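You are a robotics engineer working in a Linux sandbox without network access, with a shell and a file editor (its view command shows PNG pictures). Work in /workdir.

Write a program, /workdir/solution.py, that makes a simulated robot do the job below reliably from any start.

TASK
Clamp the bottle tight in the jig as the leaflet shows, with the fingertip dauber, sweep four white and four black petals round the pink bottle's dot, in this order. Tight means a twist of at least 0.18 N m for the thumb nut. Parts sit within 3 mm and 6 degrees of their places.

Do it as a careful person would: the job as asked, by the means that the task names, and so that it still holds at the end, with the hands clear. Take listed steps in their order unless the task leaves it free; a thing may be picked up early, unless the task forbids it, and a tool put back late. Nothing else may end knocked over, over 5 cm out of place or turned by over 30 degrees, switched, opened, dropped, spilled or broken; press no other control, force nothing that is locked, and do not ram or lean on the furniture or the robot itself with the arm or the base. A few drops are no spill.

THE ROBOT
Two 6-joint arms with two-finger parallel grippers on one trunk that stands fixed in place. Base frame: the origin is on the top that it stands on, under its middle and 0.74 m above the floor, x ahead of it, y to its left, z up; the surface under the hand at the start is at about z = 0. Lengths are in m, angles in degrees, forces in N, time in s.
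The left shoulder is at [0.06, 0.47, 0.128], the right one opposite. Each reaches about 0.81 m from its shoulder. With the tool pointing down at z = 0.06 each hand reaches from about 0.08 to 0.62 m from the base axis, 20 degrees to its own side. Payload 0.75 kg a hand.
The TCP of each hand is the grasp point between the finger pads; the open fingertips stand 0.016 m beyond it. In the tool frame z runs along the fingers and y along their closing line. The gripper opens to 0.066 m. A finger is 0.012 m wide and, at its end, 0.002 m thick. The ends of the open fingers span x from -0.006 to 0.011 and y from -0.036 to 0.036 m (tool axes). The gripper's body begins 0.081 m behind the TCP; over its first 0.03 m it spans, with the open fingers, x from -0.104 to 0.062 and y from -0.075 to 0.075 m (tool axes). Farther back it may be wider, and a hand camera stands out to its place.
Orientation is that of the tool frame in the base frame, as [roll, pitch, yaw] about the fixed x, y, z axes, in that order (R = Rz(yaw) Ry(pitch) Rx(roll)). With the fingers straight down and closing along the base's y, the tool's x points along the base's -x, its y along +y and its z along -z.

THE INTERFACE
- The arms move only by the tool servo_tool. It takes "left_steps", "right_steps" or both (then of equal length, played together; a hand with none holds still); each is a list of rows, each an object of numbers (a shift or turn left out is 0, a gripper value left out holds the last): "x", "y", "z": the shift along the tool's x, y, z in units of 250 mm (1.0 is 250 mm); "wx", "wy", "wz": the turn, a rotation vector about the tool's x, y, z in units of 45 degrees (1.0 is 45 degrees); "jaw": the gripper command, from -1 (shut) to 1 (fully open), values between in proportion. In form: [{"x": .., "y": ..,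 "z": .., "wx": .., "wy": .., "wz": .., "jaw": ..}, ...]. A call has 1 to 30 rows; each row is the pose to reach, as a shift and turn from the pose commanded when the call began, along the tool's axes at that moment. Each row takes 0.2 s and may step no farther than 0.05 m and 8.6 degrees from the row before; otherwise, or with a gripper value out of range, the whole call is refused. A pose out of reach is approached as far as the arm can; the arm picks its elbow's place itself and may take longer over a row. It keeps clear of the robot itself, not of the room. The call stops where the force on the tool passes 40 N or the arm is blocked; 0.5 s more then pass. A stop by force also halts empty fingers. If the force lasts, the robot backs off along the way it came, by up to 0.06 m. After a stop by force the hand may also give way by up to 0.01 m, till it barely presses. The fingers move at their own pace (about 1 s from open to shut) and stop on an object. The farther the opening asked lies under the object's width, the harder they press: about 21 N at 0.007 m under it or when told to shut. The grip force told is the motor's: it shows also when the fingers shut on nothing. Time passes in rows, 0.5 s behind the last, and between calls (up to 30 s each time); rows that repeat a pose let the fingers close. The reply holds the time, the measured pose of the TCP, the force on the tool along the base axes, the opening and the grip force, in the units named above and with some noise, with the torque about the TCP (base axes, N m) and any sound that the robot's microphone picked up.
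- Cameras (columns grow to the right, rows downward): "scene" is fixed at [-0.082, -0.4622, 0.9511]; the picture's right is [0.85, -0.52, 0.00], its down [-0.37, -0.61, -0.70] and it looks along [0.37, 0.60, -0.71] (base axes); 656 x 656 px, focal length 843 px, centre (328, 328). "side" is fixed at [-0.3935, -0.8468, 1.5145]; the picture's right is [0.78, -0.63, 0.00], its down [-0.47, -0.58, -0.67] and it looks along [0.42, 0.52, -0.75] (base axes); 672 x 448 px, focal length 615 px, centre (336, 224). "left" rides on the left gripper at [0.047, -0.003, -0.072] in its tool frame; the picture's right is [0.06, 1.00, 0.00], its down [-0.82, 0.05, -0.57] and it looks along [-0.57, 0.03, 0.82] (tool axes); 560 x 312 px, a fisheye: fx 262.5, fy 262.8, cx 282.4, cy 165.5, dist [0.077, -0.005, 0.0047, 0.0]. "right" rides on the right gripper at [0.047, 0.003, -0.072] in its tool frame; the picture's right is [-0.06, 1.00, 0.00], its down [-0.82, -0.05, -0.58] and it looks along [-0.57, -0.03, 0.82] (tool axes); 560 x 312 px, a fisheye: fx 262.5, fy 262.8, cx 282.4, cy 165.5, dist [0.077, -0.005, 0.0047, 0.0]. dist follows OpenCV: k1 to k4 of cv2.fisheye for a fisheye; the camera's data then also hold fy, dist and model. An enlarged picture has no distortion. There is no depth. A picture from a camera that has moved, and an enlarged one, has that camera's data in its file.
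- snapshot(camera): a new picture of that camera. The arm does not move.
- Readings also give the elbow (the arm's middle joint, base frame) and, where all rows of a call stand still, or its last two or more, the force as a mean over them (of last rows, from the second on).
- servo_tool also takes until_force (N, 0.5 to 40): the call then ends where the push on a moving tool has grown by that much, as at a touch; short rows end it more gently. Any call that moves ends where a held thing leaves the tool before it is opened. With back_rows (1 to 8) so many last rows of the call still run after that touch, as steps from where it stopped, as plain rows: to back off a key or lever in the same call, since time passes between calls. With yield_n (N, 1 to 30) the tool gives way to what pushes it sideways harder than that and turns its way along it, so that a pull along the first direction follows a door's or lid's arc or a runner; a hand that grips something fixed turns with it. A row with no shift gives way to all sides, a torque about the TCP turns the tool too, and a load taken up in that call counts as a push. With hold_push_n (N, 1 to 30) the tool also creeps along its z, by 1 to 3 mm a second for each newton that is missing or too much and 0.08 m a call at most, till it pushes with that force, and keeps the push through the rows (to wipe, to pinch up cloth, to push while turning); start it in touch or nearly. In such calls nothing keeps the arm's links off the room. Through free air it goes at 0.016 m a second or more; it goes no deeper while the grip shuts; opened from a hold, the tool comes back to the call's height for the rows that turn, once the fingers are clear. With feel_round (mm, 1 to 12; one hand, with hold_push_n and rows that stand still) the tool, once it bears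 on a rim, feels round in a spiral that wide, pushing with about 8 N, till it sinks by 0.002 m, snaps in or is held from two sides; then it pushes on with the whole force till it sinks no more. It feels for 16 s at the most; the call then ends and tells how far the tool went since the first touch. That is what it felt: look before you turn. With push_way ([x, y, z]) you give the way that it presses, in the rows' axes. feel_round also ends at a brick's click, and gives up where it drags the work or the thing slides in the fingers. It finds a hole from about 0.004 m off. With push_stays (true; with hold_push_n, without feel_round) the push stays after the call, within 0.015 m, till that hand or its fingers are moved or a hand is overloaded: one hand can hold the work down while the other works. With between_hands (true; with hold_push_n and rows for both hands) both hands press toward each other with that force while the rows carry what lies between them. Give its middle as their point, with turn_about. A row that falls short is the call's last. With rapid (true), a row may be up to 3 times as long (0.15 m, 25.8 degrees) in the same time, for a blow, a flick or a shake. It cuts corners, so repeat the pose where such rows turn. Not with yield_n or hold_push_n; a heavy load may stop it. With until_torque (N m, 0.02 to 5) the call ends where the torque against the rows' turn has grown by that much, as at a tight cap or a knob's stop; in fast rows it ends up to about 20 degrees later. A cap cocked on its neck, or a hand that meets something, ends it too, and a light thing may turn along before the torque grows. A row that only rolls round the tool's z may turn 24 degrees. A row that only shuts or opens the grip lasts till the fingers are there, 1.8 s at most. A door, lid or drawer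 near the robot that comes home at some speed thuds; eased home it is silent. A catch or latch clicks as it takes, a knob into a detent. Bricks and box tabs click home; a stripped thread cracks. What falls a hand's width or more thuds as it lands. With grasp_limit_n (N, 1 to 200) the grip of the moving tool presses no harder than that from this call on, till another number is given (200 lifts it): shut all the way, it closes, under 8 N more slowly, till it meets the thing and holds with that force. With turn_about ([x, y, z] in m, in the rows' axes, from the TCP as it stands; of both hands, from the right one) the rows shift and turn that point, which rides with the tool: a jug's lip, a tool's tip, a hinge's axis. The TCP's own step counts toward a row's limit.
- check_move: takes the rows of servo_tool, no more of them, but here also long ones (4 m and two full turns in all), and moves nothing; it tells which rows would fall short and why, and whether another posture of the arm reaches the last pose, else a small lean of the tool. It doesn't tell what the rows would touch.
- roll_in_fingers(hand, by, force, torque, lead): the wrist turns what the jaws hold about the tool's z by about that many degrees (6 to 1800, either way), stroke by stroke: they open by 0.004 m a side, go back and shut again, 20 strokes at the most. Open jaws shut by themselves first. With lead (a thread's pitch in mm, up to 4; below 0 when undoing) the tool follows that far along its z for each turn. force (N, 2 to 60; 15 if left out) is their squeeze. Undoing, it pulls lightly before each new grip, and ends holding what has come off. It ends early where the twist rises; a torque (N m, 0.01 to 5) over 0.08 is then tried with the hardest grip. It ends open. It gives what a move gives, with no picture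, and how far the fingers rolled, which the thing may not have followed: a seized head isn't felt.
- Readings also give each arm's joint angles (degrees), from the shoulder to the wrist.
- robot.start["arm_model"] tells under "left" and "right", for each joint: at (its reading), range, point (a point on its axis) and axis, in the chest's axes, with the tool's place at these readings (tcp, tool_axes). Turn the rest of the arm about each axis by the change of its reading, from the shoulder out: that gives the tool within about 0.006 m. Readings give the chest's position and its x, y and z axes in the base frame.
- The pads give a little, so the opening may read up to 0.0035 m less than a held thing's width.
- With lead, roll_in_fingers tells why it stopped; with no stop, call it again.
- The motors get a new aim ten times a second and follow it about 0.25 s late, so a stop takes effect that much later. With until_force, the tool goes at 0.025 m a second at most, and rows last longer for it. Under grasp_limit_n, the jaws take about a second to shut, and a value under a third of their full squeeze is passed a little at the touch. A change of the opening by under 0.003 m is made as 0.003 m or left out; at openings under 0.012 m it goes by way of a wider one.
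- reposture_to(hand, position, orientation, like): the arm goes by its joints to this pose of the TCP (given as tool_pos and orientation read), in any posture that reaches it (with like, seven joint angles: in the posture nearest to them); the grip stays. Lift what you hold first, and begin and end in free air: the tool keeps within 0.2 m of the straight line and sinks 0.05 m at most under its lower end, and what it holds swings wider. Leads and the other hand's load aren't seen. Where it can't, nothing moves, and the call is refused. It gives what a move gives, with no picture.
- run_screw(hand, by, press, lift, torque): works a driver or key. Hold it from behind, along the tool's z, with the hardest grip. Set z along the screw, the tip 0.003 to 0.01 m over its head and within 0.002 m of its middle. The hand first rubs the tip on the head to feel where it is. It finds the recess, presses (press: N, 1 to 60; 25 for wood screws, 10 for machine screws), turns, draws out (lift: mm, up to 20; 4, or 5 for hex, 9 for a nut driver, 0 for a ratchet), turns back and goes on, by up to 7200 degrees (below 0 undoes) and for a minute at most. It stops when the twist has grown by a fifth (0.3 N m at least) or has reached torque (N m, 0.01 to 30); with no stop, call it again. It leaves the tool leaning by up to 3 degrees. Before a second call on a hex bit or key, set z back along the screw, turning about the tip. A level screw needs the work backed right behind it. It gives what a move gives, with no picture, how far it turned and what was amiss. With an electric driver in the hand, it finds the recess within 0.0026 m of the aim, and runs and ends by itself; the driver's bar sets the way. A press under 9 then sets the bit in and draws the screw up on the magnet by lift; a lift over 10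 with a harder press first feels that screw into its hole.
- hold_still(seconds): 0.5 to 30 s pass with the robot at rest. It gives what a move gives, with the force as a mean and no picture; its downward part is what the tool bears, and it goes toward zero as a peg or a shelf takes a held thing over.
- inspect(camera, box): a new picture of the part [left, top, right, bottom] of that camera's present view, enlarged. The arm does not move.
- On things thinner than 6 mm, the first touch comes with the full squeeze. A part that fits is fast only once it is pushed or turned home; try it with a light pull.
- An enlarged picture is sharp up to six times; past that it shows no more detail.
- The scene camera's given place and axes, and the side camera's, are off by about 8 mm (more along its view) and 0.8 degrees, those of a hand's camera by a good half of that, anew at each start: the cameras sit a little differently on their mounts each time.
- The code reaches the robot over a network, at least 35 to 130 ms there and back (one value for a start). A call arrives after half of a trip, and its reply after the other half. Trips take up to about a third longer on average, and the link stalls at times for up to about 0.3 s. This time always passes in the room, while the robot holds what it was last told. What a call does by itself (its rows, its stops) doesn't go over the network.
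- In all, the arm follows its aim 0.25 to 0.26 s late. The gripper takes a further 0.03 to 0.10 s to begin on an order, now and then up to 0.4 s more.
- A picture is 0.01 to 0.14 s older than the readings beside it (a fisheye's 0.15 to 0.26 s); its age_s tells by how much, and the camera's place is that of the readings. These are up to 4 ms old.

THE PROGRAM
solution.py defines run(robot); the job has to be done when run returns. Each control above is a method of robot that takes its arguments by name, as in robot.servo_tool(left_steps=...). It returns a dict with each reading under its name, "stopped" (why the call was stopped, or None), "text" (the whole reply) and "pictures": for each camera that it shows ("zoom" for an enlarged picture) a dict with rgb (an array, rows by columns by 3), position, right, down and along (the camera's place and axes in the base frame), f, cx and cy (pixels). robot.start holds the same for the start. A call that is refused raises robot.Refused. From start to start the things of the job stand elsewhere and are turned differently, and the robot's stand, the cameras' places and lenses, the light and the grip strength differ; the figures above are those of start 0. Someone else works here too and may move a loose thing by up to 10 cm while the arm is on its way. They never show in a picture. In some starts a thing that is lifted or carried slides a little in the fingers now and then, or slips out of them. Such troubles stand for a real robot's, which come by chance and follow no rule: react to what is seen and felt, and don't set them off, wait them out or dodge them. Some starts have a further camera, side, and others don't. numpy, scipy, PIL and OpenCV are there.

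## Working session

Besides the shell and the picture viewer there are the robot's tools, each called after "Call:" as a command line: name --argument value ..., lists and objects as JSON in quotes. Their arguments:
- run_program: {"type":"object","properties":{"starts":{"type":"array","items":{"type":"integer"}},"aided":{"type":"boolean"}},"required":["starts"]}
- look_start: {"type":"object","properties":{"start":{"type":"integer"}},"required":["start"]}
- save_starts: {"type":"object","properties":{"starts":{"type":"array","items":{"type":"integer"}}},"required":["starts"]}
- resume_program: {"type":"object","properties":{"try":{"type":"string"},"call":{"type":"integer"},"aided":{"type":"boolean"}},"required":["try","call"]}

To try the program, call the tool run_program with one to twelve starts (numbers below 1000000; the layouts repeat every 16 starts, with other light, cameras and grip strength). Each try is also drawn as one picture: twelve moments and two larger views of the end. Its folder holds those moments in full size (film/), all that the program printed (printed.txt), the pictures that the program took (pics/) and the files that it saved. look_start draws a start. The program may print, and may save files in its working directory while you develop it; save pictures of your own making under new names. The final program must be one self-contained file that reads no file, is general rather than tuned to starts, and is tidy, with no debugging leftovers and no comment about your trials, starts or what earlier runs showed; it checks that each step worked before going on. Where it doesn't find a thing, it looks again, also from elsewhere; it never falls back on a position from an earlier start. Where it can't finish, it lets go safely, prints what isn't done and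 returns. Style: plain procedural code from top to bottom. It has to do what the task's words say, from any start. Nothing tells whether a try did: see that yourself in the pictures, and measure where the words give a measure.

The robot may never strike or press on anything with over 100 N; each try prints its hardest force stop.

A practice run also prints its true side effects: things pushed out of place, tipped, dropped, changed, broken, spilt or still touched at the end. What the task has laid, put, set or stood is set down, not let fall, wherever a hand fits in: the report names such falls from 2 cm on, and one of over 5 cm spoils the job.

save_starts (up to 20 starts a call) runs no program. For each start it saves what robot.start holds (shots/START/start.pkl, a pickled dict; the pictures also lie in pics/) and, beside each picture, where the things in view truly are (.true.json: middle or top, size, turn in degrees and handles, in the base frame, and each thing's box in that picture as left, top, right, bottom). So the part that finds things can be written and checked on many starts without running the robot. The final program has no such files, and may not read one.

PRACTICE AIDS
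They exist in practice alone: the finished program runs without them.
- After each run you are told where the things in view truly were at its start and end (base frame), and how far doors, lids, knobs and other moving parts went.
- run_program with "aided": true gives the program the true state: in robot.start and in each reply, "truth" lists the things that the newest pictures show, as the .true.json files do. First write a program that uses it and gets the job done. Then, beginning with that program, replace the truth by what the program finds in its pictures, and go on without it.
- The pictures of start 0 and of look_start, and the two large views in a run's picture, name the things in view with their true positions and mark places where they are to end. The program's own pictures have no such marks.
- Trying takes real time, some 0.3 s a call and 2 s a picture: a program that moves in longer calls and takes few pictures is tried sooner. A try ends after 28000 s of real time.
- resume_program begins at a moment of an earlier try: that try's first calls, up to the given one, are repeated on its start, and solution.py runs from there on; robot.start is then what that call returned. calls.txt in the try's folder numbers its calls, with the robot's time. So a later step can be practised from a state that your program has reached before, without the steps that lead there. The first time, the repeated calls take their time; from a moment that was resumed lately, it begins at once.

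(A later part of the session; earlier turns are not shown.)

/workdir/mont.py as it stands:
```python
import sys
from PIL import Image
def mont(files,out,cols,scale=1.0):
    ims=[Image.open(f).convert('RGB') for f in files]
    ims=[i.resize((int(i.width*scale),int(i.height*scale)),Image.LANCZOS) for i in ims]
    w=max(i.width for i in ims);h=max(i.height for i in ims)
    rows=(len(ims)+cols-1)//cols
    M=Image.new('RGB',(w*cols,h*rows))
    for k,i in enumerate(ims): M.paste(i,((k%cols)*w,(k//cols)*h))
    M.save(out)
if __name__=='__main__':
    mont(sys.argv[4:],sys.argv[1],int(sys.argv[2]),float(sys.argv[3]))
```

```bash
cd /workdir; cat runs/003_start0/printed.txt | head -110; python3 mont.py /tmp/a.png 3 1 $(ls runs/003_start0/pics/*.png | grep -v 000_); head -20 runs/003_start0/calls.txt | cut -c1-200
```

```text
t 2.0 err mm [ 1.5  1.8 -0.9] deg [0.2 0.  0.1] [3.6, -3.0, 3.0] None []
t: 2.0
left_tool_pos: [0.2715, 0.2518, 0.2491]
left_orientation: [179.8, 0.0, -179.9]
left_force: [3.6, -3.0, 3.0]
left_mean force: [3.79, -3.44, 3.51]
left_moment: [0.11, 0.25, 0.0]
left_opening: 0.0661
left_grip_force: 0.1
left_joint angles: [46.0, -10.4, 0.0, 97.5, -0.1, 93.0, 46.0]
left_elbow: [0.0632, 0.467, 0.4339]
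right_tool_pos: [0.3007, -0.4698, 0.325]
right_orientation: [179.8, -0.7, 179.8]
right_force: [0.1, 0.3, 0.5]
right_mean force: [-0.42, 0.3, 0.22]
right_moment: [-0.07, 0.07, -0.01]
right_opening: 0.0661
right_grip_force: 0.0
right_joint angles: [-0.1, -19.1, 0.0, 90.9, 0.2, 108.9, 0.1]
right_elbow: [0.018, -0.4701, 0.4311]
left joints allow a turn about the tool's z of: [220.0, -130.0]
chest position: [-0.0, -0.0001, 0.1281]
chest axes: [[1.0, 0.0, 0.0], [0.0, 1.0, 0.0], [0.0, 0.0, 1.0]]
t 3.1 err mm [-0.1  0.2 -0.8] deg [ 0.1 -0.  -0.1] [-0.3, 0.0, -1.1] None []
t 4.3 err mm [-0.3 -0.1 -0.6] deg [ 0.1  0.1 -0.1] [-2.4, 1.6, -4.0] None []
t 5.5 err mm [-0.3 -0.1 -0.4] deg [ 0.   0.1 -0.1] [-1.4, 1.9, -3.7] None []
t 6.7 err mm [-0.5  0.  -0.2] deg [ 0.   0.1 -0.1] [-2.0, 2.5, -4.4] None []
{'stopped': None, 'text': 'taken', 'taken': ''}
t 8.9 err mm [-1.   0.9  1.5] deg [ 0.1 -0.1  0.2] [-3.2, 7.1, -1.9] None []
t 10.1 err mm [-0.1 -0.8  0.1] deg [ 0.  -0.1  0.2] [-2.9, 6.0, -1.5] None []
t 11.3 err mm [ 0.1 -1.3  0.9] deg [-0.1 -0.2 -0.1] [-3.7, 6.8, -3.7] None []
t 13.1 err mm [-0.7 -0.4  0. ] deg [ 0.3 -0.  -0.1] [-3.9, 7.4, -0.8] None []
t 14.3 err mm [-0.5 -0.6  0.1] deg [ 0.3 -0.1 -0.1] [-3.6, 6.9, -0.7] None []
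t 15.4 err mm [ 1.2 -0.5  0.1] deg [-0.1  0.1 -0.1] [-0.6, 0.8, 0.5] None []
t 17.8 err mm [ 3.6  1.6 -3.4] deg [-0.3  0.2  0.3] [5.5, -7.4, 1.7] None []
t 18.9 err mm [-0.9  1.9 -2.8] deg [ 0.3  0.4 -0.2] [0.8, -0.2, -4.5] None []
t 20.1 err mm [-1.2  0.3 -0.7] deg [0.2 0.1 0.3] [0.4, -0.3, -4.3] None []
t 23.6 err mm [ 0.4 -0.2  6.5] deg [-0.86 -0.87  0.31] [-3.8, 6.6, -4.2] None []
t 24.7 err mm [-0.5 -0.9  0.6] deg [ 0.02 -0.1  -0.3 ] [-1.5, 2.5, -1.3] None []
t 25.9 err mm [-0.8 -1.2  0.5] deg [-0.   0.  -0.3] [0.1, -0.3, 1.4] None []
t 31.2 err mm [ 1.   1.5 -0.5] deg [0.15 0.26 0.2 ] [-3.0, 6.8, -2.1] None []
t 32.3 err mm [ 0.1  0.2 -0.7] deg [0.15 0.26 0.1 ] [-3.6, 7.0, -2.9] None []
t 33.5 err mm [-0.8 -1.8 -0.6] deg [-0.05 -0.09  0.1 ] [0.8, -0.3, 1.4] None []
t 36.6 err mm [ 2.8 -3.5 -1.3] deg [-0.4 -0.3 -0.2] [4.7, -2.7, 1.4] None []
t 37.7 err mm [-0.7  0.5 -0.2] deg [-0.4 -0.2 -0.3] [5.3, -2.7, 2.4] None []
t 38.9 err mm [-2.1  1.4  0.1] deg [-0.2  0.3 -0.2] [-2.7, 1.2, -3.2] None []
t 41.0 err mm [-2.4  1.6  0.5] deg [0.1 0.8 0.4] [-5.9, 0.4, -1.5] None []
t 42.1 err mm [1.9 1.4 0.4] deg [ 0.  -0.3  0.2] [-2.0, 0.4, 0.3] None []
t 43.3 err mm [1.9 1.  0.3] deg [ 0.  -0.3  0.1] [3.6, 0.5, 1.6] None []
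t 46.4 err mm [-1.7 -0.7 -1.8] deg [ 0.6 -0.3 -0.2] [-7.1, 7.1, -3.9] None []
t 47.5 err mm [-1.4 -0.7 -1.1] deg [ 0.2  0.3 -0.2] [-6.1, 6.4, -2.0] None []
t 48.7 err mm [ 0.3  0.4 -0.5] deg [ 0.1  0.2 -0. ] [-2.4, 2.6, -0.9] None []
x 1 [ 0.4 -0.3  0. ] [180.0, -0.1, -180.0] [43.2, 22.2, 0.0, 72.3, 0.1, 85.5, 43.1] [2.1, -3.4, 2.9]
x 1 [ 0.5 -0.4 -0.1] [180.0, -0.1, -179.9] [43.1, 22.2, 0.0, 72.4, 0.1, 85.5, 43.2] [3.9, -4.8, 2.4]
x 1 [-0.5  0.7 -3. ] [179.8, -0.3, -179.9] [43.1, 22.2, 0.0, 73.0, 0.1, 85.2, 43.2] [7.1, -5.6, 2.2]
x 1 [-0.7  0.9 -3.4] [179.8, -0.4, -179.8] [43.2, 22.2, 0.0, 73.1, 0.1, 85.2, 43.3] [7.8, -5.3, 2.7]
x 1 [-2.1  0.5 -5.4] [179.6, -0.5, -179.7] [43.3, 22.2, 0.0, 73.5, 0.1, 85.0, 43.5] [7.4, -7.7, 2.5]
x 1 [-3.   0.1 -6.4] [179.7, -0.5, -179.7] [43.4, 22.2, 0.0, 73.7, 0.1, 84.8, 43.6] [7.9, -7.2, 1.9]
x 1 [-3.2  0.3 -6.6] [179.6, -0.5, -179.7] [43.4, 22.1, 0.0, 73.8, 0.1, 84.8, 43.6] [8.7, -7.1, 1.6]
x 1 [-4.6  0.4 -8.1] [179.5, -0.6, -179.7] [43.5, 22.1, 0.0, 74.2, 0.1, 84.6, 43.7] [8.1, -9.3, 1.3]
x -1 [-4.7  0.4 -8. ] [179.5, -0.6, -179.7] [43.5, 22.0, 0.0, 74.2, 0.1, 84.6, 43.7] [8.2, -8.0, 1.1]
x -1 [-4.8  0.4 -7.8] [179.6, -0.6, -179.7] [43.5, 22.0, 0.0, 74.2, 0.1, 84.6, 43.7] [4.6, -4.0, -0.8]
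x -1 [-4.7  0.4 -7.6] [179.6, -0.6, -179.7] [43.5, 22.0, 0.0, 74.2, 0.1, 84.6, 43.7] [1.4, -0.8, -2.7]
x -1 [-4.5  0.2 -7.2] [179.6, -0.6, -179.7] [43.5, 22.0, 0.0, 74.1, 0.2, 84.6, 43.7] [-1.2, 1.9, -2.9]
x -1 [-3.3  0.1 -5.4] [179.8, -0.4, -179.7] [43.4, 22.0, 0.0, 73.8, 0.2, 84.6, 43.6] [-3.9, 2.7, -3.3]
x -1 [-1.9  0.3 -3.9] [-180.0, -0.2, -179.7] [43.3, 22.0, 0.0, 73.5, 0.2, 84.7, 43.5] [-5.1, 3.8, -3.6]
x -1 [-1.6  0.4 -3.5] [-180.0, -0.2, -179.8] [43.2, 22.0, 0.0, 73.4, 0.2, 84.8, 43.4] [-4.4, 3.7, -2.3]
x -1 [-0.2 -0.1 -1.9] [-179.8, 0.0, -179.8] [43.2, 22.0, 0.0, 73.1, 0.2, 84.9, 43.3] [-6.9, 5.5, -3.7]
y 1 [-0.2 -0.1 -1.8] [-179.8, 0.0, -179.8] [43.2, 22.0, 0.0, 73.1, 0.2, 84.9, 43.3] [-4.1, 3.0, -1.7]
y 1 [ 0.6  0.9 -1.8] [-179.8, 0.0, -179.7] [43.0, 22.0, 0.0, 73.1, 0.2, 84.9, 43.2] [1.1, -1.1, -0.4]
y 1 [ 1.1  1.4 -1.9] [-179.8, 0.0, -179.7] [42.9, 22.0, 0.0, 73.1, 0.2, 84.9, 43.1] [0.9, -2.1, 0.2]
y 1 [ 1.2  2.1 -2.3] [-179.9, -0.1, -179.8] [42.8, 22.0, 0.0, 73.2, 0.2, 84.9, 43.0] [5.2, -4.3, 3.0]
y 1 [ 0.9  3.3 -3.6] [179.9, -0.3, -179.7] [42.8, 22.0, 0.0, 73.4, 0.2, 84.9, 43.0] [5.6, -6.2, 3.3]
y 1 [ 0.6  4.2 -4.4] [179.8, -0.4, -179.7] [42.7, 21.9, 0.0, 73.6, 0.2, 84.9, 42.9] [6.3, -6.5, 1.8]
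y 1 [ 0.4  5.3 -5.4] [179.7, -0.5, -179.7] [42.6, 21.9, 0.0, 73.9, 0.2, 84.8, 42.8] [7.6, -8.5, 1.7]
y 1 [ 1.3  6.2 -6. ] [179.7, -0.5, -179.7] [42.5, 21.9, 0.0, 74.0, 0.2, 84.7, 42.7] [7.2, -7.2, 1.3]
y -1 [ 1.3  6.3 -5.9] [179.7, -0.5, -179.7] [42.4, 21.9, 0.0, 74.0, 0.2, 84.7, 42.7] [5.4, -4.6, 0.2]
y -1 [ 1.4  6.3 -5.8] [179.7, -0.5, -179.7] [42.4, 21.9, 0.0, 74.0, 0.2, 84.7, 42.6] [-0.5, 0.1, -2.1]
y -1 [ 1.4  6.2 -5.6] [179.8, -0.5, -179.7] [42.4, 21.9, 0.0, 74.0, 0.2, 84.7, 42.6] [0.2, -0.4, -1.5]
y -1 [ 1.4  5.7 -4.8] [179.8, -0.4, -179.7] [42.5, 21.9, 0.0, 73.9, 0.2, 84.7, 42.7] [-3.2, 3.3, -3.9]
y -1 [ 1.4  5.5 -4.6] [179.9, -0.4, -179.7] [42.5, 21.9, 0.0, 73.8, 0.2, 84.7, 42.7] [-3.2, 3.1, -3.5]
y -1 [ 1.6  4.7 -3.8] [180.0, -0.3, -179.7] [42.6, 21.9, 0.0, 73.7, 0.2, 84.7, 42.8] [-4.6, 4.6, -3.4]
y -1 [ 1.7  3.6 -2.4] [-179.9, -0.1, -179.7] [42.7, 21.9, 0.0, 73.3, 0.2, 84.8, 42.9] [-5.6, 5.7, -2.9]
y -1 [ 1.2  1.8 -1. ] [-179.8, 0.0, -179.7] [42.9, 21.9, 0.0, 73.1, 0.2, 84.9, 43.1] [-6.8, 6.8, -3.3]
z 1 [ 1.3  1.7 -1. ] [-179.8, 0.0, -179.7] [42.9, 21.9, 0.0, 73.1, 0.2, 84.9, 43.1] [-3.7, 3.2, -1.4]
z 1 [ 1.3  1.6 -1. ] [-179.8, 0.0, -179.8] [42.9, 21.9, 0.0, 73.1, 0.2, 84.9, 43.1] [-2.9, 2.6, 1.4]
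z 1 [ 1.6  1.3 -1.1] [-179.7, 0.1, -179.8] [42.9, 21.9, 0.0, 73.1, 0.2, 84.8, 43.1] [-0.1, 0.6, 2.4]
z 1 [ 1.7  1.  -1.3] [-179.6, 0.2, -179.8] [42.9, 21.9, 0.0, 73.1, 0.2, 84.6, 43.1] [-0.4, 2.1, 2.6]
z 1 [ 1.7  1.  -1.5] [-179.6, 0.2, -179.8] [42.9, 21.9, 0.0, 73.1, 0.2, 84.6, 43.1] [-1.3, 0.7, 3.1]
z 1 [ 1.7  0.8 -3.1] [-179.5, 0.2, -179.8] [42.9, 21.9, 0.0, 73.4, 0.2, 84.2, 43.1] [1.6, -1.4, 3.2]
z 1 [ 1.7  0.7 -3.6] [-179.5, 0.2, -179.8] [42.9, 22.0, 0.0, 73.5, 0.2, 84.1, 43.1] [1.4, -1.4, 4.3]
z 1 [ 1.9  0.5 -4.7] [-179.6, 0.2, -179.8] [42.9, 22.1, 0.0, 73.5, 0.2, 84.1, 43.1] [-1.7, 0.9, 2.1]
z -1 [ 1.9  0.5 -4.9] [-179.6, 0.2, -179.7] [42.9, 22.1, 0.0, 73.5, 0.2, 84.1, 43.1] [0.3, 0.4, 1.7]
z -1 [ 1.9  0.5 -5. ] [-179.6, 0.1, -179.7] [42.9, 22.1, 0.0, 73.5, 0.2, 84.1, 43.1] [-4.9, 5.9, -1.5]
z -1 [ 1.9  0.4 -5. ] [-179.6, 0.1, -179.8] [42.9, 22.1, 0.0, 73.5, 0.2, 84.1, 43.1] [-3.6, 6.1, -1.5]
z -1 [ 1.8  0.4 -5. ] [-179.6, 0.1, -179.8] [42.9, 22.1, 0.0, 73.5, 0.2, 84.1, 43.1] [-2.1, 2.1, 0.3]
z -1 [ 1.   1.1 -5.1] [-179.8, -0.1, -179.8] [42.9, 22.1, 0.0, 73.5, 0.2, 84.4, 43.1] [-4.1, 4.6, -2.4]
z -1 [ 0.7  1.4 -4.9] [-179.9, -0.2, -179.8] [42.9, 22.1, 0.0, 73.4, 0.2, 84.6, 43.1] [-5.2, 5.5, -3.4]
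z -1 [ 0.5  1.7 -4.4] [-180.0, -0.3, -179.8] [42.9, 22.1, 0.0, 73.4, 0.2, 84.7, 43.1] [-5.2, 5.2, -2.8]
z -1 [ 0.3  1.9 -4. ] [179.9, -0.3, -179.8] [42.9, 22.1, 0.0, 73.3, 0.2, 84.9, 43.1] [-4.3, 3.7, -3.9]
t 98.0 err mm [-1.1 -4.  -2.8] deg [-0.7  0.6  0.1] [-7.2, -3.9, -2.5] None []
t 99.2 err mm [ 0.1 -1.3 -1. ] deg [-0.3  0.1  0.2] [-5.6, -3.6, -2.6] None []
t 100.3 err mm [-1.1  2.2 -0.4] deg [-0.2  0.  -0.3] [-4.9, -4.1, -3.5] None []
t 102.2 err mm [6.5 3.3 7.5] deg [ 0.6  -1.   -0.29] [0.7, 0.1, 3.7] None []
t 103.4 err mm [-0.9  0.8 -1.5] deg [-0.1  0.1  0.2] [3.7, 2.6, 3.1] None []
t 104.5 err mm [-0.6  0.1 -1.9] deg [-0.1  0.1  0.3] [-0.1, 0.9, 0.6] None []
t 106.6 err mm [-1.8 -2.  -0.4] deg [-0.3  0.1  0.1] [-8.1, -7.7, -4.5] None []
t 107.8 err mm [-0.7 -0.8 -0.8] deg [ 0.   0.2 -0.1] [-8.3, -7.7, -3.1] None []
t 109.0 err mm [0.5 0.6 0.1] deg [ 0.2  0.1 -0.2] [-9.0, -7.6, -3.6] None []
t 111.5 err mm [-0.6 -0.8 -1.6] deg [-0.2 -0.3  0.1] [-6.5, -14.5, -6.5] None []
1 2.0 s servo_tool
2 3.1 s servo_tool
3 4.3 s servo_tool
4 5.5 s servo_tool
5 6.7 s servo_tool
6 6.7 s snapshot
7 8.9 s servo_tool
8 10.1 s servo_tool
9 11.3 s servo_tool
10 11.3 s snapshot
11 13.1 s servo_tool
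12 14.3 s servo_tool
13 15.4 s servo_tool
14 15.6 s snapshot
15 17.8 s servo_tool
16 18.9 s servo_tool
17 20.1 s servo_tool
18 20.2 s snapshot
19 23.6 s servo_tool
20 24.7 s servo_tool
```

View /tmp/a.png

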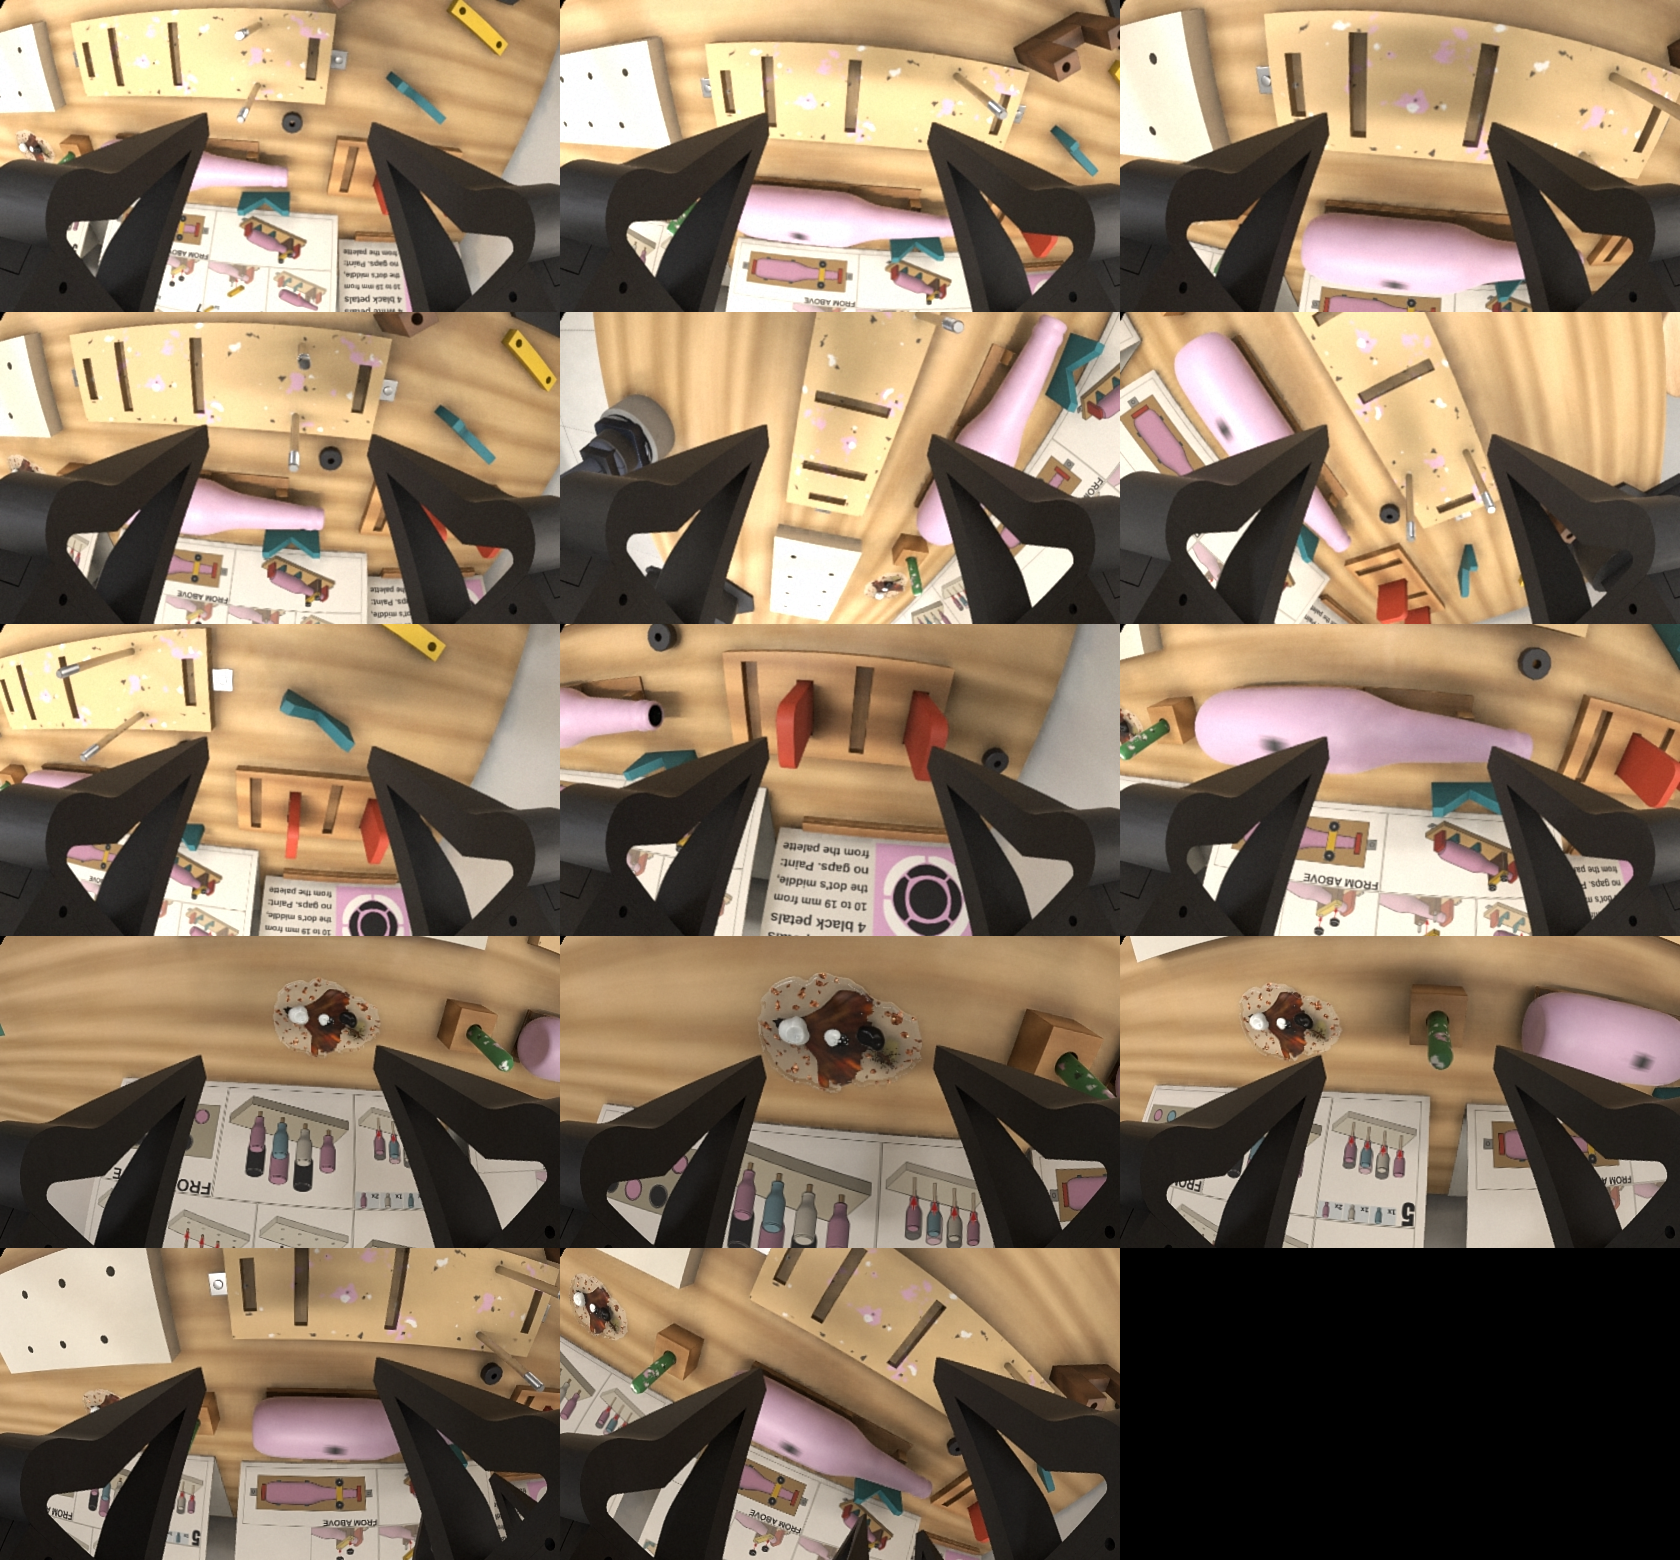

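```bash
cd /workdir; cat > /tmp/bp.py <<'E'
import json,numpy as np
def cam(i): 
    c=json.load(open(f'runs/001_start0/pics/{i+1:03d}_zoom.json')); return c
def bp(c,u,v,z):
    d=np.array(c['along'])+np.array(c['right'])*(u-c['cx'])/c['f']+np.array(c['down'])*(v-c['cy'])/c['f']
    p=np.array(c['position']); return np.round((p+d*(z-p[2])/d[2])*1000,1)
def pr(c,P):
    d=np.array(P)-c['position']; return np.round([c['cx']+c['f']*(d@c['right'])/(d@c['along']),c['cy']+c['f']*(d@c['down'])/(d@c['along'])],1)
c=cam(9);print(c)
for n,(u,v) in dict(a=(63,131),b=(232,55),c=(596,518),d=(407,626),s1a=(251,355),s1b=(388,288),s1c=(398,303),s1d=(261,371),s2a=(347,487),s2b=(486,413),s2c=(497,430),s2d=(357,506),e1a=(428,551),e1b=(519,501),e1c=(530,519),e1d=(440,571),e2a=(121,127),e2b=(202,91),e2c=(210,104),st1=(165,220),st2=(280,166)).items(): print(n,bp(c,u,v,0.014))
print('d bottom',bp(c,408,641,0))
for z in (0.1,0.11,0.12):print(bp(c,157,91,z),bp(c,280,36,z))
c=cam(11)
for n,(u,v) in dict(a=(81,921),b=(316,829),c=(615,1157),d=(366,1266),s1a=(340,1197),s1b=(549,1107),s1c=(566,1132),s1d=(356,1222),s2a=(193,1023),s2d=(208,1047),e1d=(322,1116),e1c=(453,1062)).items(): print(n,bp(c,u,v-656,0.014))
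print(bp(c,367,1290-656,0))
c=cam(10)
for n,(u,v,z) in dict(bar1=(763,89,.014),bar2=(820,84,.014),bar3=(830,281,.014),bar4=(770,289,.014),h1=(792,110,.014),h2=(799,259,.014),n1=(756,376,.074),n2=(786,335,.074),n3=(867,356,.074),n4=(838,400,.074),n5=(962,435,.074),n6=(990,389,.074),n7=(1073,411,.074),n8=(1046,458,.074),nh1=(805,366,.074),nh2=(1023,425,.074)).items(): print(n,bp(c,u-656,v,z))
E
python3 /tmp/bp.py
```

```text
{'position': [-0.082, -0.4622, 0.9511], 'right': [0.8526, -0.5226, 0.0], 'down': [-0.3727, -0.6081, -0.701], 'along': [0.3663, 0.5976, -0.7132], 'f': 2211.1, 'cx': 309.6, 'cy': -31.5, 'age_s': 0.113}
a [216.8 286.8  14. ]
b [325.2 287.   14. ]
c [323.6 -62.2  14. ]
d [215.9 -61.8  14. ]
s1a [230.3 104.2  14. ]
s1b [312.3 102.9  14. ]
s1c [311.5  92.2  14. ]
s1d [229.7  93.3  14. ]
s2a [231.2  14.2  14. ]
s2b [312.3  13.6  14. ]
s2c [311.3   2.7  14. ]
s2d [229.8   2.9  14. ]
e1a [245.5 -34.9  14. ]
e1b [297.6 -35.5  14. ]
e1c [296.4 -46.2  14. ]
e1d [244.5 -46.5  14. ]
e2a [245.6 272.5  14. ]
e2b [297.  272.2  14. ]
e2c [296.1 261.4  14. ]
st1 [234.9 202.7  14. ]
st2 [306.5 202.5  14. ]
d bottom [216.6 -62.4   0. ]
[242.6 216.8 100. ] [316.  216.8 100. ]
[238.8 208.8 110. ] [311.3 208.8 110. ]
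[235.  200.9 120. ] [306.6 200.8 120. ]
a [373.7 508.4  14. ]
b [471.4 508.4  14. ]
c [470.4 308.2  14. ]
d [372.6 308.6  14. ]
s1a [381.6 340.4  14. ]
s1b [464.6 340.2  14. ]
s1c [462.9 326.9  14. ]
s1d [380.2 327.6  14. ]
s2a [381.6 440.5  14. ]
s2d [380.  427.1  14. ]
e1d [396.3 376.9  14. ]
e1c [448.5 376.3  14. ]
[374.  310.5   0. ]
bar1 [206.3 518.3  14. ]
bar2 [224.1 510.3  14. ]
bar3 [188.  422.2  14. ]
bar4 [169.7 429.2  14. ]
h1 [210.6 503.4  14. ]
h2 [183.5 436.8  14. ]
n1 [135.4 341.   74. ]
n2 [149.9 351.8  74. ]
n3 [167.2 331.1  74. ]
n4 [152.3 319.3  74. ]
n5 [177.8 287.3  74. ]
n6 [193.  299.6  74. ]
n7 [210.1 278.7  74. ]
n8 [195.  266.2  74. ]
nh1 [149.6 337.1  74. ]
nh2 [195.  281.4  74. ]
```

```bash
cd /workdir; python3 mont.py /tmp/a.png 3 1 $(for i in $(seq 1 15); do ls shots/$i/pics/000_left.png; done); for i in 0 1 2 3 4; do python3 - <<E
import pickle,numpy as np
from scipy.spatial.transform import Rotation as Ro
st=pickle.load(open('shots/$i/start.pkl','rb'))
for h in ('left','right'):
    c=st['pictures'][h];R=Ro.from_euler('xyz',st[h+'_orientation'],degrees=True).as_matrix()
    print(h,np.round(R.T@(c['position']-st[h+'_tool_pos']),4),np.round(R.T@c['right'],3),np.round(R.T@c['along'],3),c['f'],c['fy'],c['cx'],c['cy'],c['dist'])
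E
done
```

```text
left [ 0.0489 -0.0031 -0.0716] [0.06  0.998 0.001] [-0.573  0.034  0.819] 262.5 262.8 282.4 165.5 [ 0.077  -0.005   0.0047  0.    ]
right [ 0.0474  0.0029 -0.0721] [-0.059  0.998  0.001] [-0.574 -0.035  0.818] 262.5 262.8 282.4 165.5 [ 0.077  -0.005   0.0047  0.    ]
left [ 0.0464 -0.0022 -0.0715] [ 0.06   0.998 -0.002] [-0.573  0.036  0.819] 262.5 262.8 282.4 165.5 [ 0.077  -0.005   0.0047  0.    ]
right [ 0.0472  0.0032 -0.0722] [-0.06   0.998 -0.001] [-0.574 -0.034  0.818] 262.5 262.8 282.4 165.5 [ 0.077  -0.005   0.0047  0.    ]
left [ 0.0485 -0.0039 -0.0713] [ 0.059  0.998 -0.001] [-0.574  0.034  0.818] 262.5 262.8 282.4 165.5 [ 0.077  -0.005   0.0047  0.    ]
right [ 0.0475  0.0027 -0.0723] [-0.06   0.998 -0.002] [-0.574 -0.033  0.818] 262.5 262.8 282.4 165.5 [ 0.077  -0.005   0.0047  0.    ]
left [ 0.0471 -0.0046 -0.0714] [0.06  0.998 0.   ] [-0.572  0.034  0.82 ] 262.5 262.8 282.4 165.5 [ 0.077  -0.005   0.0047  0.    ]
right [ 0.0479  0.003  -0.0724] [-0.06   0.998 -0.001] [-0.573 -0.033  0.819] 262.5 262.8 282.4 165.5 [ 0.077  -0.005   0.0047  0.    ]
left [ 0.0467 -0.002  -0.0714] [0.057 0.998 0.002] [-0.574  0.031  0.818] 262.5 262.8 282.4 165.5 [ 0.077  -0.005   0.0047  0.    ]
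right [ 0.0474  0.0028 -0.072 ] [-0.062  0.998  0.001] [-0.574 -0.037  0.818] 262.5 262.8 282.4 165.5 [ 0.077  -0.005   0.0047  0.    ]
```

View /tmp/a.png

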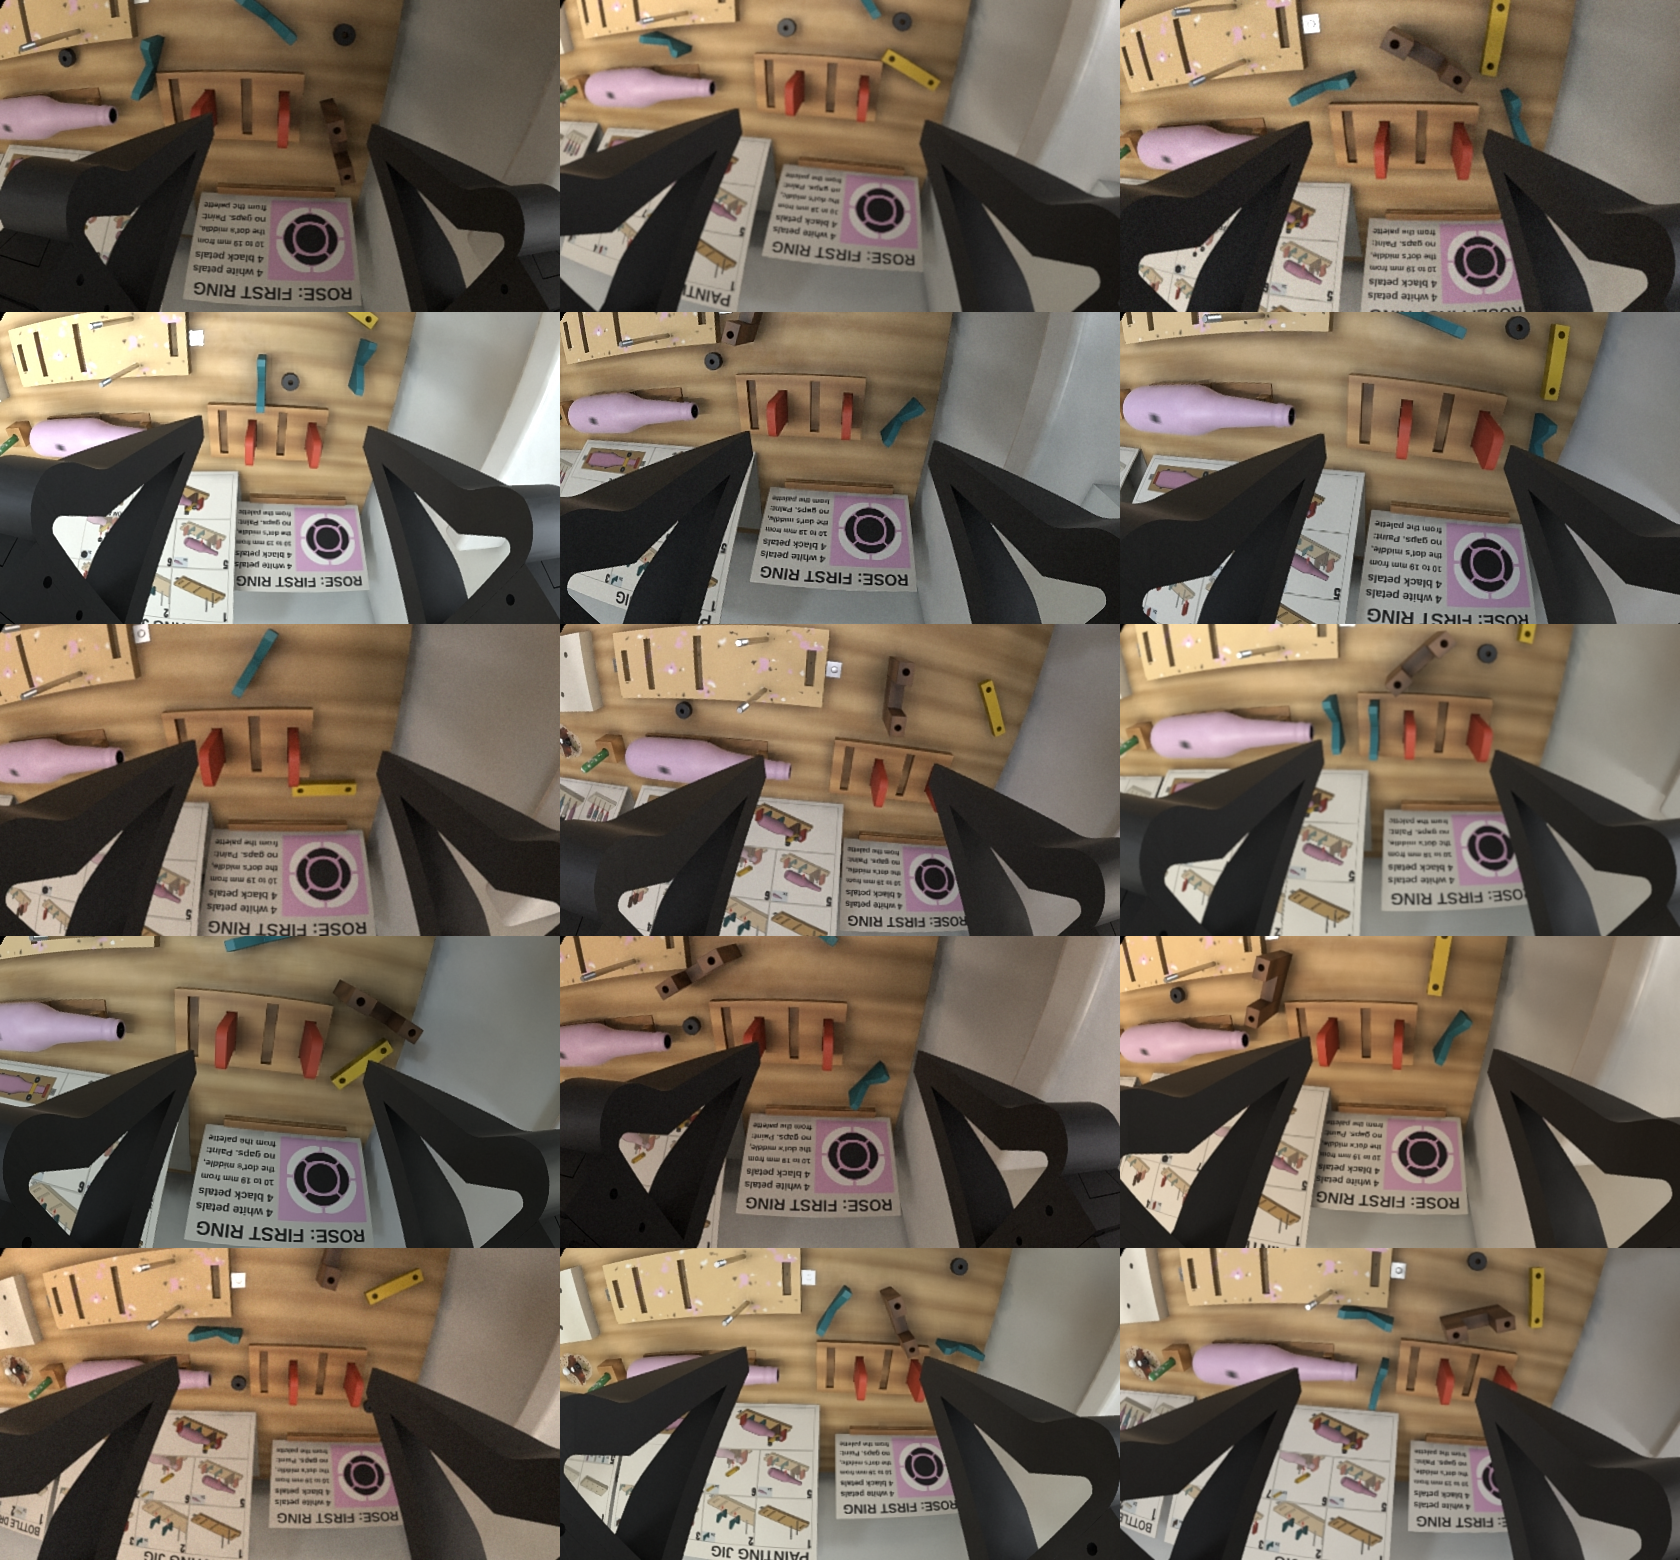

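```bash
cd /workdir; cat > solution.py <<'E'
import numpy as np, pickle
from scipy.spatial.transform import Rotation as Ro
LOG=[]
def pose(r,h): return np.array(r[h+'_tool_pos']), Ro.from_euler('xyz',r[h+'_orientation'],degrees=True).as_matrix()
def down(yaw,pitch=0,roll=0): return Ro.from_euler('z',yaw,degrees=True).as_matrix()@Ro.from_euler('y',pitch,degrees=True).as_matrix()@Ro.from_euler('x',roll,degrees=True).as_matrix()@np.diag([-1.,1,-1])
def run(robot):
    st={'r':robot.start}
    def go(h,p,R,hold=3,**kw):
        p0,R0=pose(st['r'],h)
        d=R0.T@(np.array(p)-p0); w=Ro.from_matrix(R0.T@R).as_rotvec(degrees=True)
        n=int(max(1,np.ceil(np.linalg.norm(d)/0.03),np.ceil(np.linalg.norm(w)/7)))
        rows=[dict(zip(['x','y','z','wx','wy','wz'],map(float,list(d/0.25*min(1,k/n))+list(w/45*min(1,k/n))))) for k in range(1,n+1+hold)]
        r=robot.servo_tool(**{h+'_steps':rows},**kw); st['r']=r
        if r['stopped']: print(r['stopped'])
        return r
    def jaw(h,j):
        st['r']=robot.servo_tool(**{h+'_steps':[{'jaw':j}]*6})
    def snap(c,tag,box=None):
        s=robot.snapshot(camera=c) if box is None else robot.inspect(camera=c,box=box)
        LOG.append(dict(cam=c,tag=tag,r={k:v for k,v in st['r'].items() if k!='pictures'},pic=s['pictures'][c if box is None else 'zoom']))
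    def scenezoom(P,half,tag):
        c=robot.start['pictures']['scene']; d=np.array(P)-c['position']
        u=c['cx']+c['f']*(d@c['right'])/(d@c['along']); v=c['cy']+c['f']*(d@c['down'])/(d@c['along'])
        u=np.clip(u,half,656-half);v=np.clip(v,half,656-half)
        snap('scene',tag,[int(u-half),int(v-half),int(u+half),int(v+half)])
    rng=np.random.default_rng(1)
    go('left',[0.27,0.15,0.25],down(0))
    for j in (1,0.5,0,-0.5,-1):
        jaw('left',j); snap('left','finger'); snap('left','fingerz',[150,70,410,215])
    jaw('left',1)
    for y in (60,-30,-120):
        go('left',[0.27,0.15,0.2],down(y)); scenezoom([0.27,0.15,0.29],160,'hand');scenezoom([0.27,0.15,0.23],60,'hand')
    for k in range(36):
        yaw=[0,0,30,-30,60,-60,90,-90,-120][k%9]+rng.uniform(-8,8)
        z=rng.uniform(0.16,0.28)
        R=down(yaw,rng.uniform(-10,25),rng.uniform(-15,15))
        look=np.array([0.28,rng.uniform(0.05,0.22),0.01])
        a=R@np.array([-0.25,0,1]); c=look-a*(z+0.06)/-a[2]
        p=c-R@np.array([0.047,0,-0.072]); p[2]=max(p[2],0.16)
        go('left',p,R); snap('left','jig')
    go('left',[0.25,0.4,0.3],down(0))
    go('right',[0.27,-0.1,0.25],down(0))
    for j in (1,0,-1):
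        jaw('right',j); snap('right','finger'); snap('right','fingerz',[150,70,410,215])
    jaw('right',1)
    for k in range(16):
        yaw=[0,20,40,-30,60,-60,-90,0][k%8]+rng.uniform(-8,8)
        z=rng.uniform(0.16,0.28)
        R=down(yaw,rng.uniform(-10,25),rng.uniform(-15,15))
        look=np.array([0.28,rng.uniform(-0.02,0.08),0.01])
        a=R@np.array([-0.25,0,1]); c=look-a*(z+0.06)/-a[2]
        p=c-R@np.array([0.047,0,-0.072]); p[2]=max(p[2],0.16)
        go('right',p,R); snap('right','jig')
    pickle.dump(dict(log=LOG,start=robot.start),open('log.pkl','wb'))
E
```

```text
(no output)
```

Call:
run_program --starts '[0,3,5]'

```text
start 0: the program ran to its end; ended at 220 s after 142 calls; force stops 0; side effects: none; picture: runs/004_start0/film.png
truly, at the start (base frame, m): bottle saddle middle [0.499, 0.213, 0.023], turned 6.0 degrees; end stop middle [0.43, 0.485, 0.043], turned -90.0 degrees; bottle saddle middle [0.304, 0.399, 0.023], turned 152.0 degrees; end stop middle [0.43, 0.385, 0.043], turned -90.0 degrees; neck rest middle [0.177, 0.31, 0.037], turned -140.0 degrees; clamp bar middle [0.203, 0.471, 0.007], turned 158.0 degrees; pink bottle middle [0.43, 0.1, 0.04], turned 0.0 degrees; thumb nut middle [0.361, 0.246, 0.009], turned -58.0 degrees; thumb nut middle [0.463, 0.581, 0.009], turned -14.0 degrees; fingertip dauber middle [0.432, -0.125, 0.05], turned -90.0 degrees; drying rack middle [0.28, -0.285, 0.014], turned -90.0 degrees; resin palette middle [0.445, -0.273, 0.008], turned 82.0 degrees; drying rack leaflet middle [0.624, -0.335, 0.133], turned -90.0 degrees
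truly, at the end (base frame, m): bottle saddle middle [0.499, 0.213, 0.023], turned 6.0 degrees; end stop middle [0.43, 0.485, 0.043], turned -90.0 degrees; bottle saddle middle [0.304, 0.399, 0.023], turned 152.0 degrees; end stop middle [0.43, 0.385, 0.043], turned -90.0 degrees; neck rest middle [0.177, 0.31, 0.037], turned -140.0 degrees; clamp bar middle [0.203, 0.471, 0.007], turned 158.0 degrees; pink bottle middle [0.43, 0.1, 0.04], turned 0.0 degrees; thumb nut middle [0.361, 0.246, 0.009], turned -58.0 degrees; thumb nut middle [0.463, 0.581, 0.009], turned -14.0 degrees; fingertip dauber middle [0.432, -0.125, 0.05], turned -90.0 degrees; drying rack middle [0.28, -0.285, 0.014], turned -90.0 degrees; jig leaflet middle [0.629, 0.128, 0.133], turned -89.0 degrees; resin palette middle [0.445, -0.273, 0.008], turned 82.0 degrees

start 3: the program ran to its end; ended at 217 s after 142 calls; force stops 0; side effects: none; picture: runs/004_start3/film.png
truly, at the start (base frame, m): bottle saddle middle [0.354, 0.31, 0.023], turned -164.0 degrees; end stop middle [0.43, 0.485, 0.043], turned -90.0 degrees; bottle saddle middle [0.395, 0.562, 0.023], turned 116.0 degrees; end stop middle [0.43, 0.385, 0.043], turned -90.0 degrees; neck rest middle [0.314, 0.436, 0.037], turned -29.0 degrees; clamp bar middle [0.291, 0.521, 0.007], turned 86.0 degrees; pink bottle middle [0.43, 0.1, 0.04], turned 0.0 degrees; thumb nut middle [0.157, 0.269, 0.009], turned -81.0 degrees; thumb nut middle [0.168, 0.352, 0.009], turned 146.0 degrees; fingertip dauber middle [0.432, -0.125, 0.05], turned -90.0 degrees; drying rack middle [0.28, -0.285, 0.014], turned -90.0 degrees; resin palette middle [0.42, -0.23, 0.008], turned 93.0 degrees; drying rack leaflet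 middle [0.624, -0.335, 0.133], turned -90.0 degrees
truly, at the end (base frame, m): bottle saddle middle [0.354, 0.31, 0.023], turned -164.0 degrees; end stop middle [0.43, 0.485, 0.043], turned -90.0 degrees; bottle saddle middle [0.395, 0.562, 0.023], turned 116.0 degrees; end stop middle [0.43, 0.385, 0.043], turned -90.0 degrees; neck rest middle [0.314, 0.436, 0.037], turned -29.0 degrees; clamp bar middle [0.291, 0.521, 0.007], turned 86.0 degrees; pink bottle middle [0.43, 0.1, 0.04], turned 0.0 degrees; thumb nut middle [0.157, 0.269, 0.009], turned -81.0 degrees; thumb nut middle [0.168, 0.352, 0.009], turned 146.0 degrees; fingertip dauber middle [0.432, -0.125, 0.05], turned -90.0 degrees; drying rack middle [0.28, -0.285, 0.014], turned -90.0 degrees; resin palette middle [0.42, -0.23, 0.008], turned 93.0 degrees; jig leaflet middle [0.612, 0.115, 0.133], turned -90.0 degrees

start 5: the program ran to its end; ended at 224 s after 142 calls; force stops 0; side effects: none; picture: runs/004_start5/film.png
truly, at the start (base frame, m): bottle saddle middle [0.105, 0.258, 0.023], turned 15.0 degrees; end stop middle [0.43, 0.485, 0.043], turned -90.0 degrees; bottle saddle middle [0.44, 0.57, 0.023], turned -126.0 degrees; end stop middle [0.43, 0.385, 0.043], turned -90.0 degrees; neck rest middle [0.283, 0.346, 0.037], turned 71.0 degrees; clamp bar middle [0.232, 0.46, 0.007], turned -83.0 degrees; pink bottle middle [0.43, 0.1, 0.04], turned 0.0 degrees; thumb nut middle [0.358, 0.274, 0.009], turned -19.0 degrees; thumb nut middle [0.234, 0.58, 0.009], turned -96.0 degrees; fingertip dauber middle [0.432, -0.125, 0.05], turned -90.0 degrees; drying rack middle [0.28, -0.285, 0.014], turned -90.0 degrees; drying rack leaflet middle [0.624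, -0.335, 0.133], turned -90.0 degrees; resin palette middle [0.442, -0.235, 0.008], turned 77.0 degrees
truly, at the end (base frame, m): bottle saddle middle [0.105, 0.258, 0.023], turned 15.0 degrees; end stop middle [0.43, 0.485, 0.043], turned -90.0 degrees; bottle saddle middle [0.44, 0.57, 0.023], turned -126.0 degrees; end stop middle [0.43, 0.385, 0.043], turned -90.0 degrees; neck rest middle [0.283, 0.346, 0.037], turned 71.0 degrees; clamp bar middle [0.232, 0.46, 0.007], turned -83.0 degrees; pink bottle middle [0.43, 0.1, 0.04], turned 0.0 degrees; thumb nut middle [0.358, 0.274, 0.009], turned -19.0 degrees; thumb nut middle [0.234, 0.58, 0.009], turned -96.0 degrees; fingertip dauber middle [0.432, -0.125, 0.05], turned -90.0 degrees; drying rack middle [0.28, -0.285, 0.014], turned -90.0 degrees; jig leaflet middle [0.605, 0.114, 0.133], turned -92.0 degrees; resin palette middle [0.442, -0.235, 0.008], turned 77.0 degrees
```

```bash
cd /workdir; python3 - <<'E'
import pickle,numpy as np
from PIL import Image
import mont
L=pickle.load(open('runs/004_start0/log.pkl','rb'))['log']
fs=[];hs=[]
for i,l in enumerate(L):
    if l['tag'] in('finger','fingerz') and l['cam']=='left':
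        Image.fromarray(l['pic']['rgb']).save(f'/tmp/f{i}.png');fs.append(f'/tmp/f{i}.png')
        print(l['r']['left_opening'],l['pic']['rgb'].shape,{k:v for k,v in l['pic'].items() if k!='rgb'} if i<2 else '')
    if l['tag']=='hand':
        Image.fromarray(l['pic']['rgb']).save(f'/tmp/f{i}.png');hs.append(f'/tmp/f{i}.png')
mont.mont(fs[:2]+fs[4:],'/tmp/a.png',2);mont.mont(hs[0::2]+hs[1::2],'/tmp/b.png',3,0.8)
E
```

```text
0.0661 (312, 560, 3) {'position': array([0.2211, 0.1501, 0.3207]), 'right': array([-0.063 ,  0.998 ,  0.0081]), 'down': array([0.8179, 0.0471, 0.5734]), 'along': array([ 0.5718,  0.0428, -0.8193]), 'f': 262.5, 'cx': 282.4, 'cy': 165.5, 'fy': 262.8, 'dist': array([ 0.077 , -0.005 ,  0.0047,  0.    ]), 'model': 'fisheye', 'age_s': 0.205}
0.0661 (560, 560, 3) {'position': array([0.2211, 0.15  , 0.3207]), 'right': array([-0.063,  0.998,  0.008]), 'down': array([0.8179, 0.0471, 0.5734]), 'along': array([ 0.5719,  0.0427, -0.8192]), 'f': 509.6, 'cx': 285.7, 'cy': 330.9, 'age_s': 0.195}
0.0501 (312, 560, 3) 
0.0501 (560, 560, 3) 
0.033 (312, 560, 3) 
0.033 (560, 560, 3) 
0.016 (312, 560, 3) 
0.016 (560, 560, 3) 
0.0 (312, 560, 3) 
0.0 (560, 560, 3) 
```

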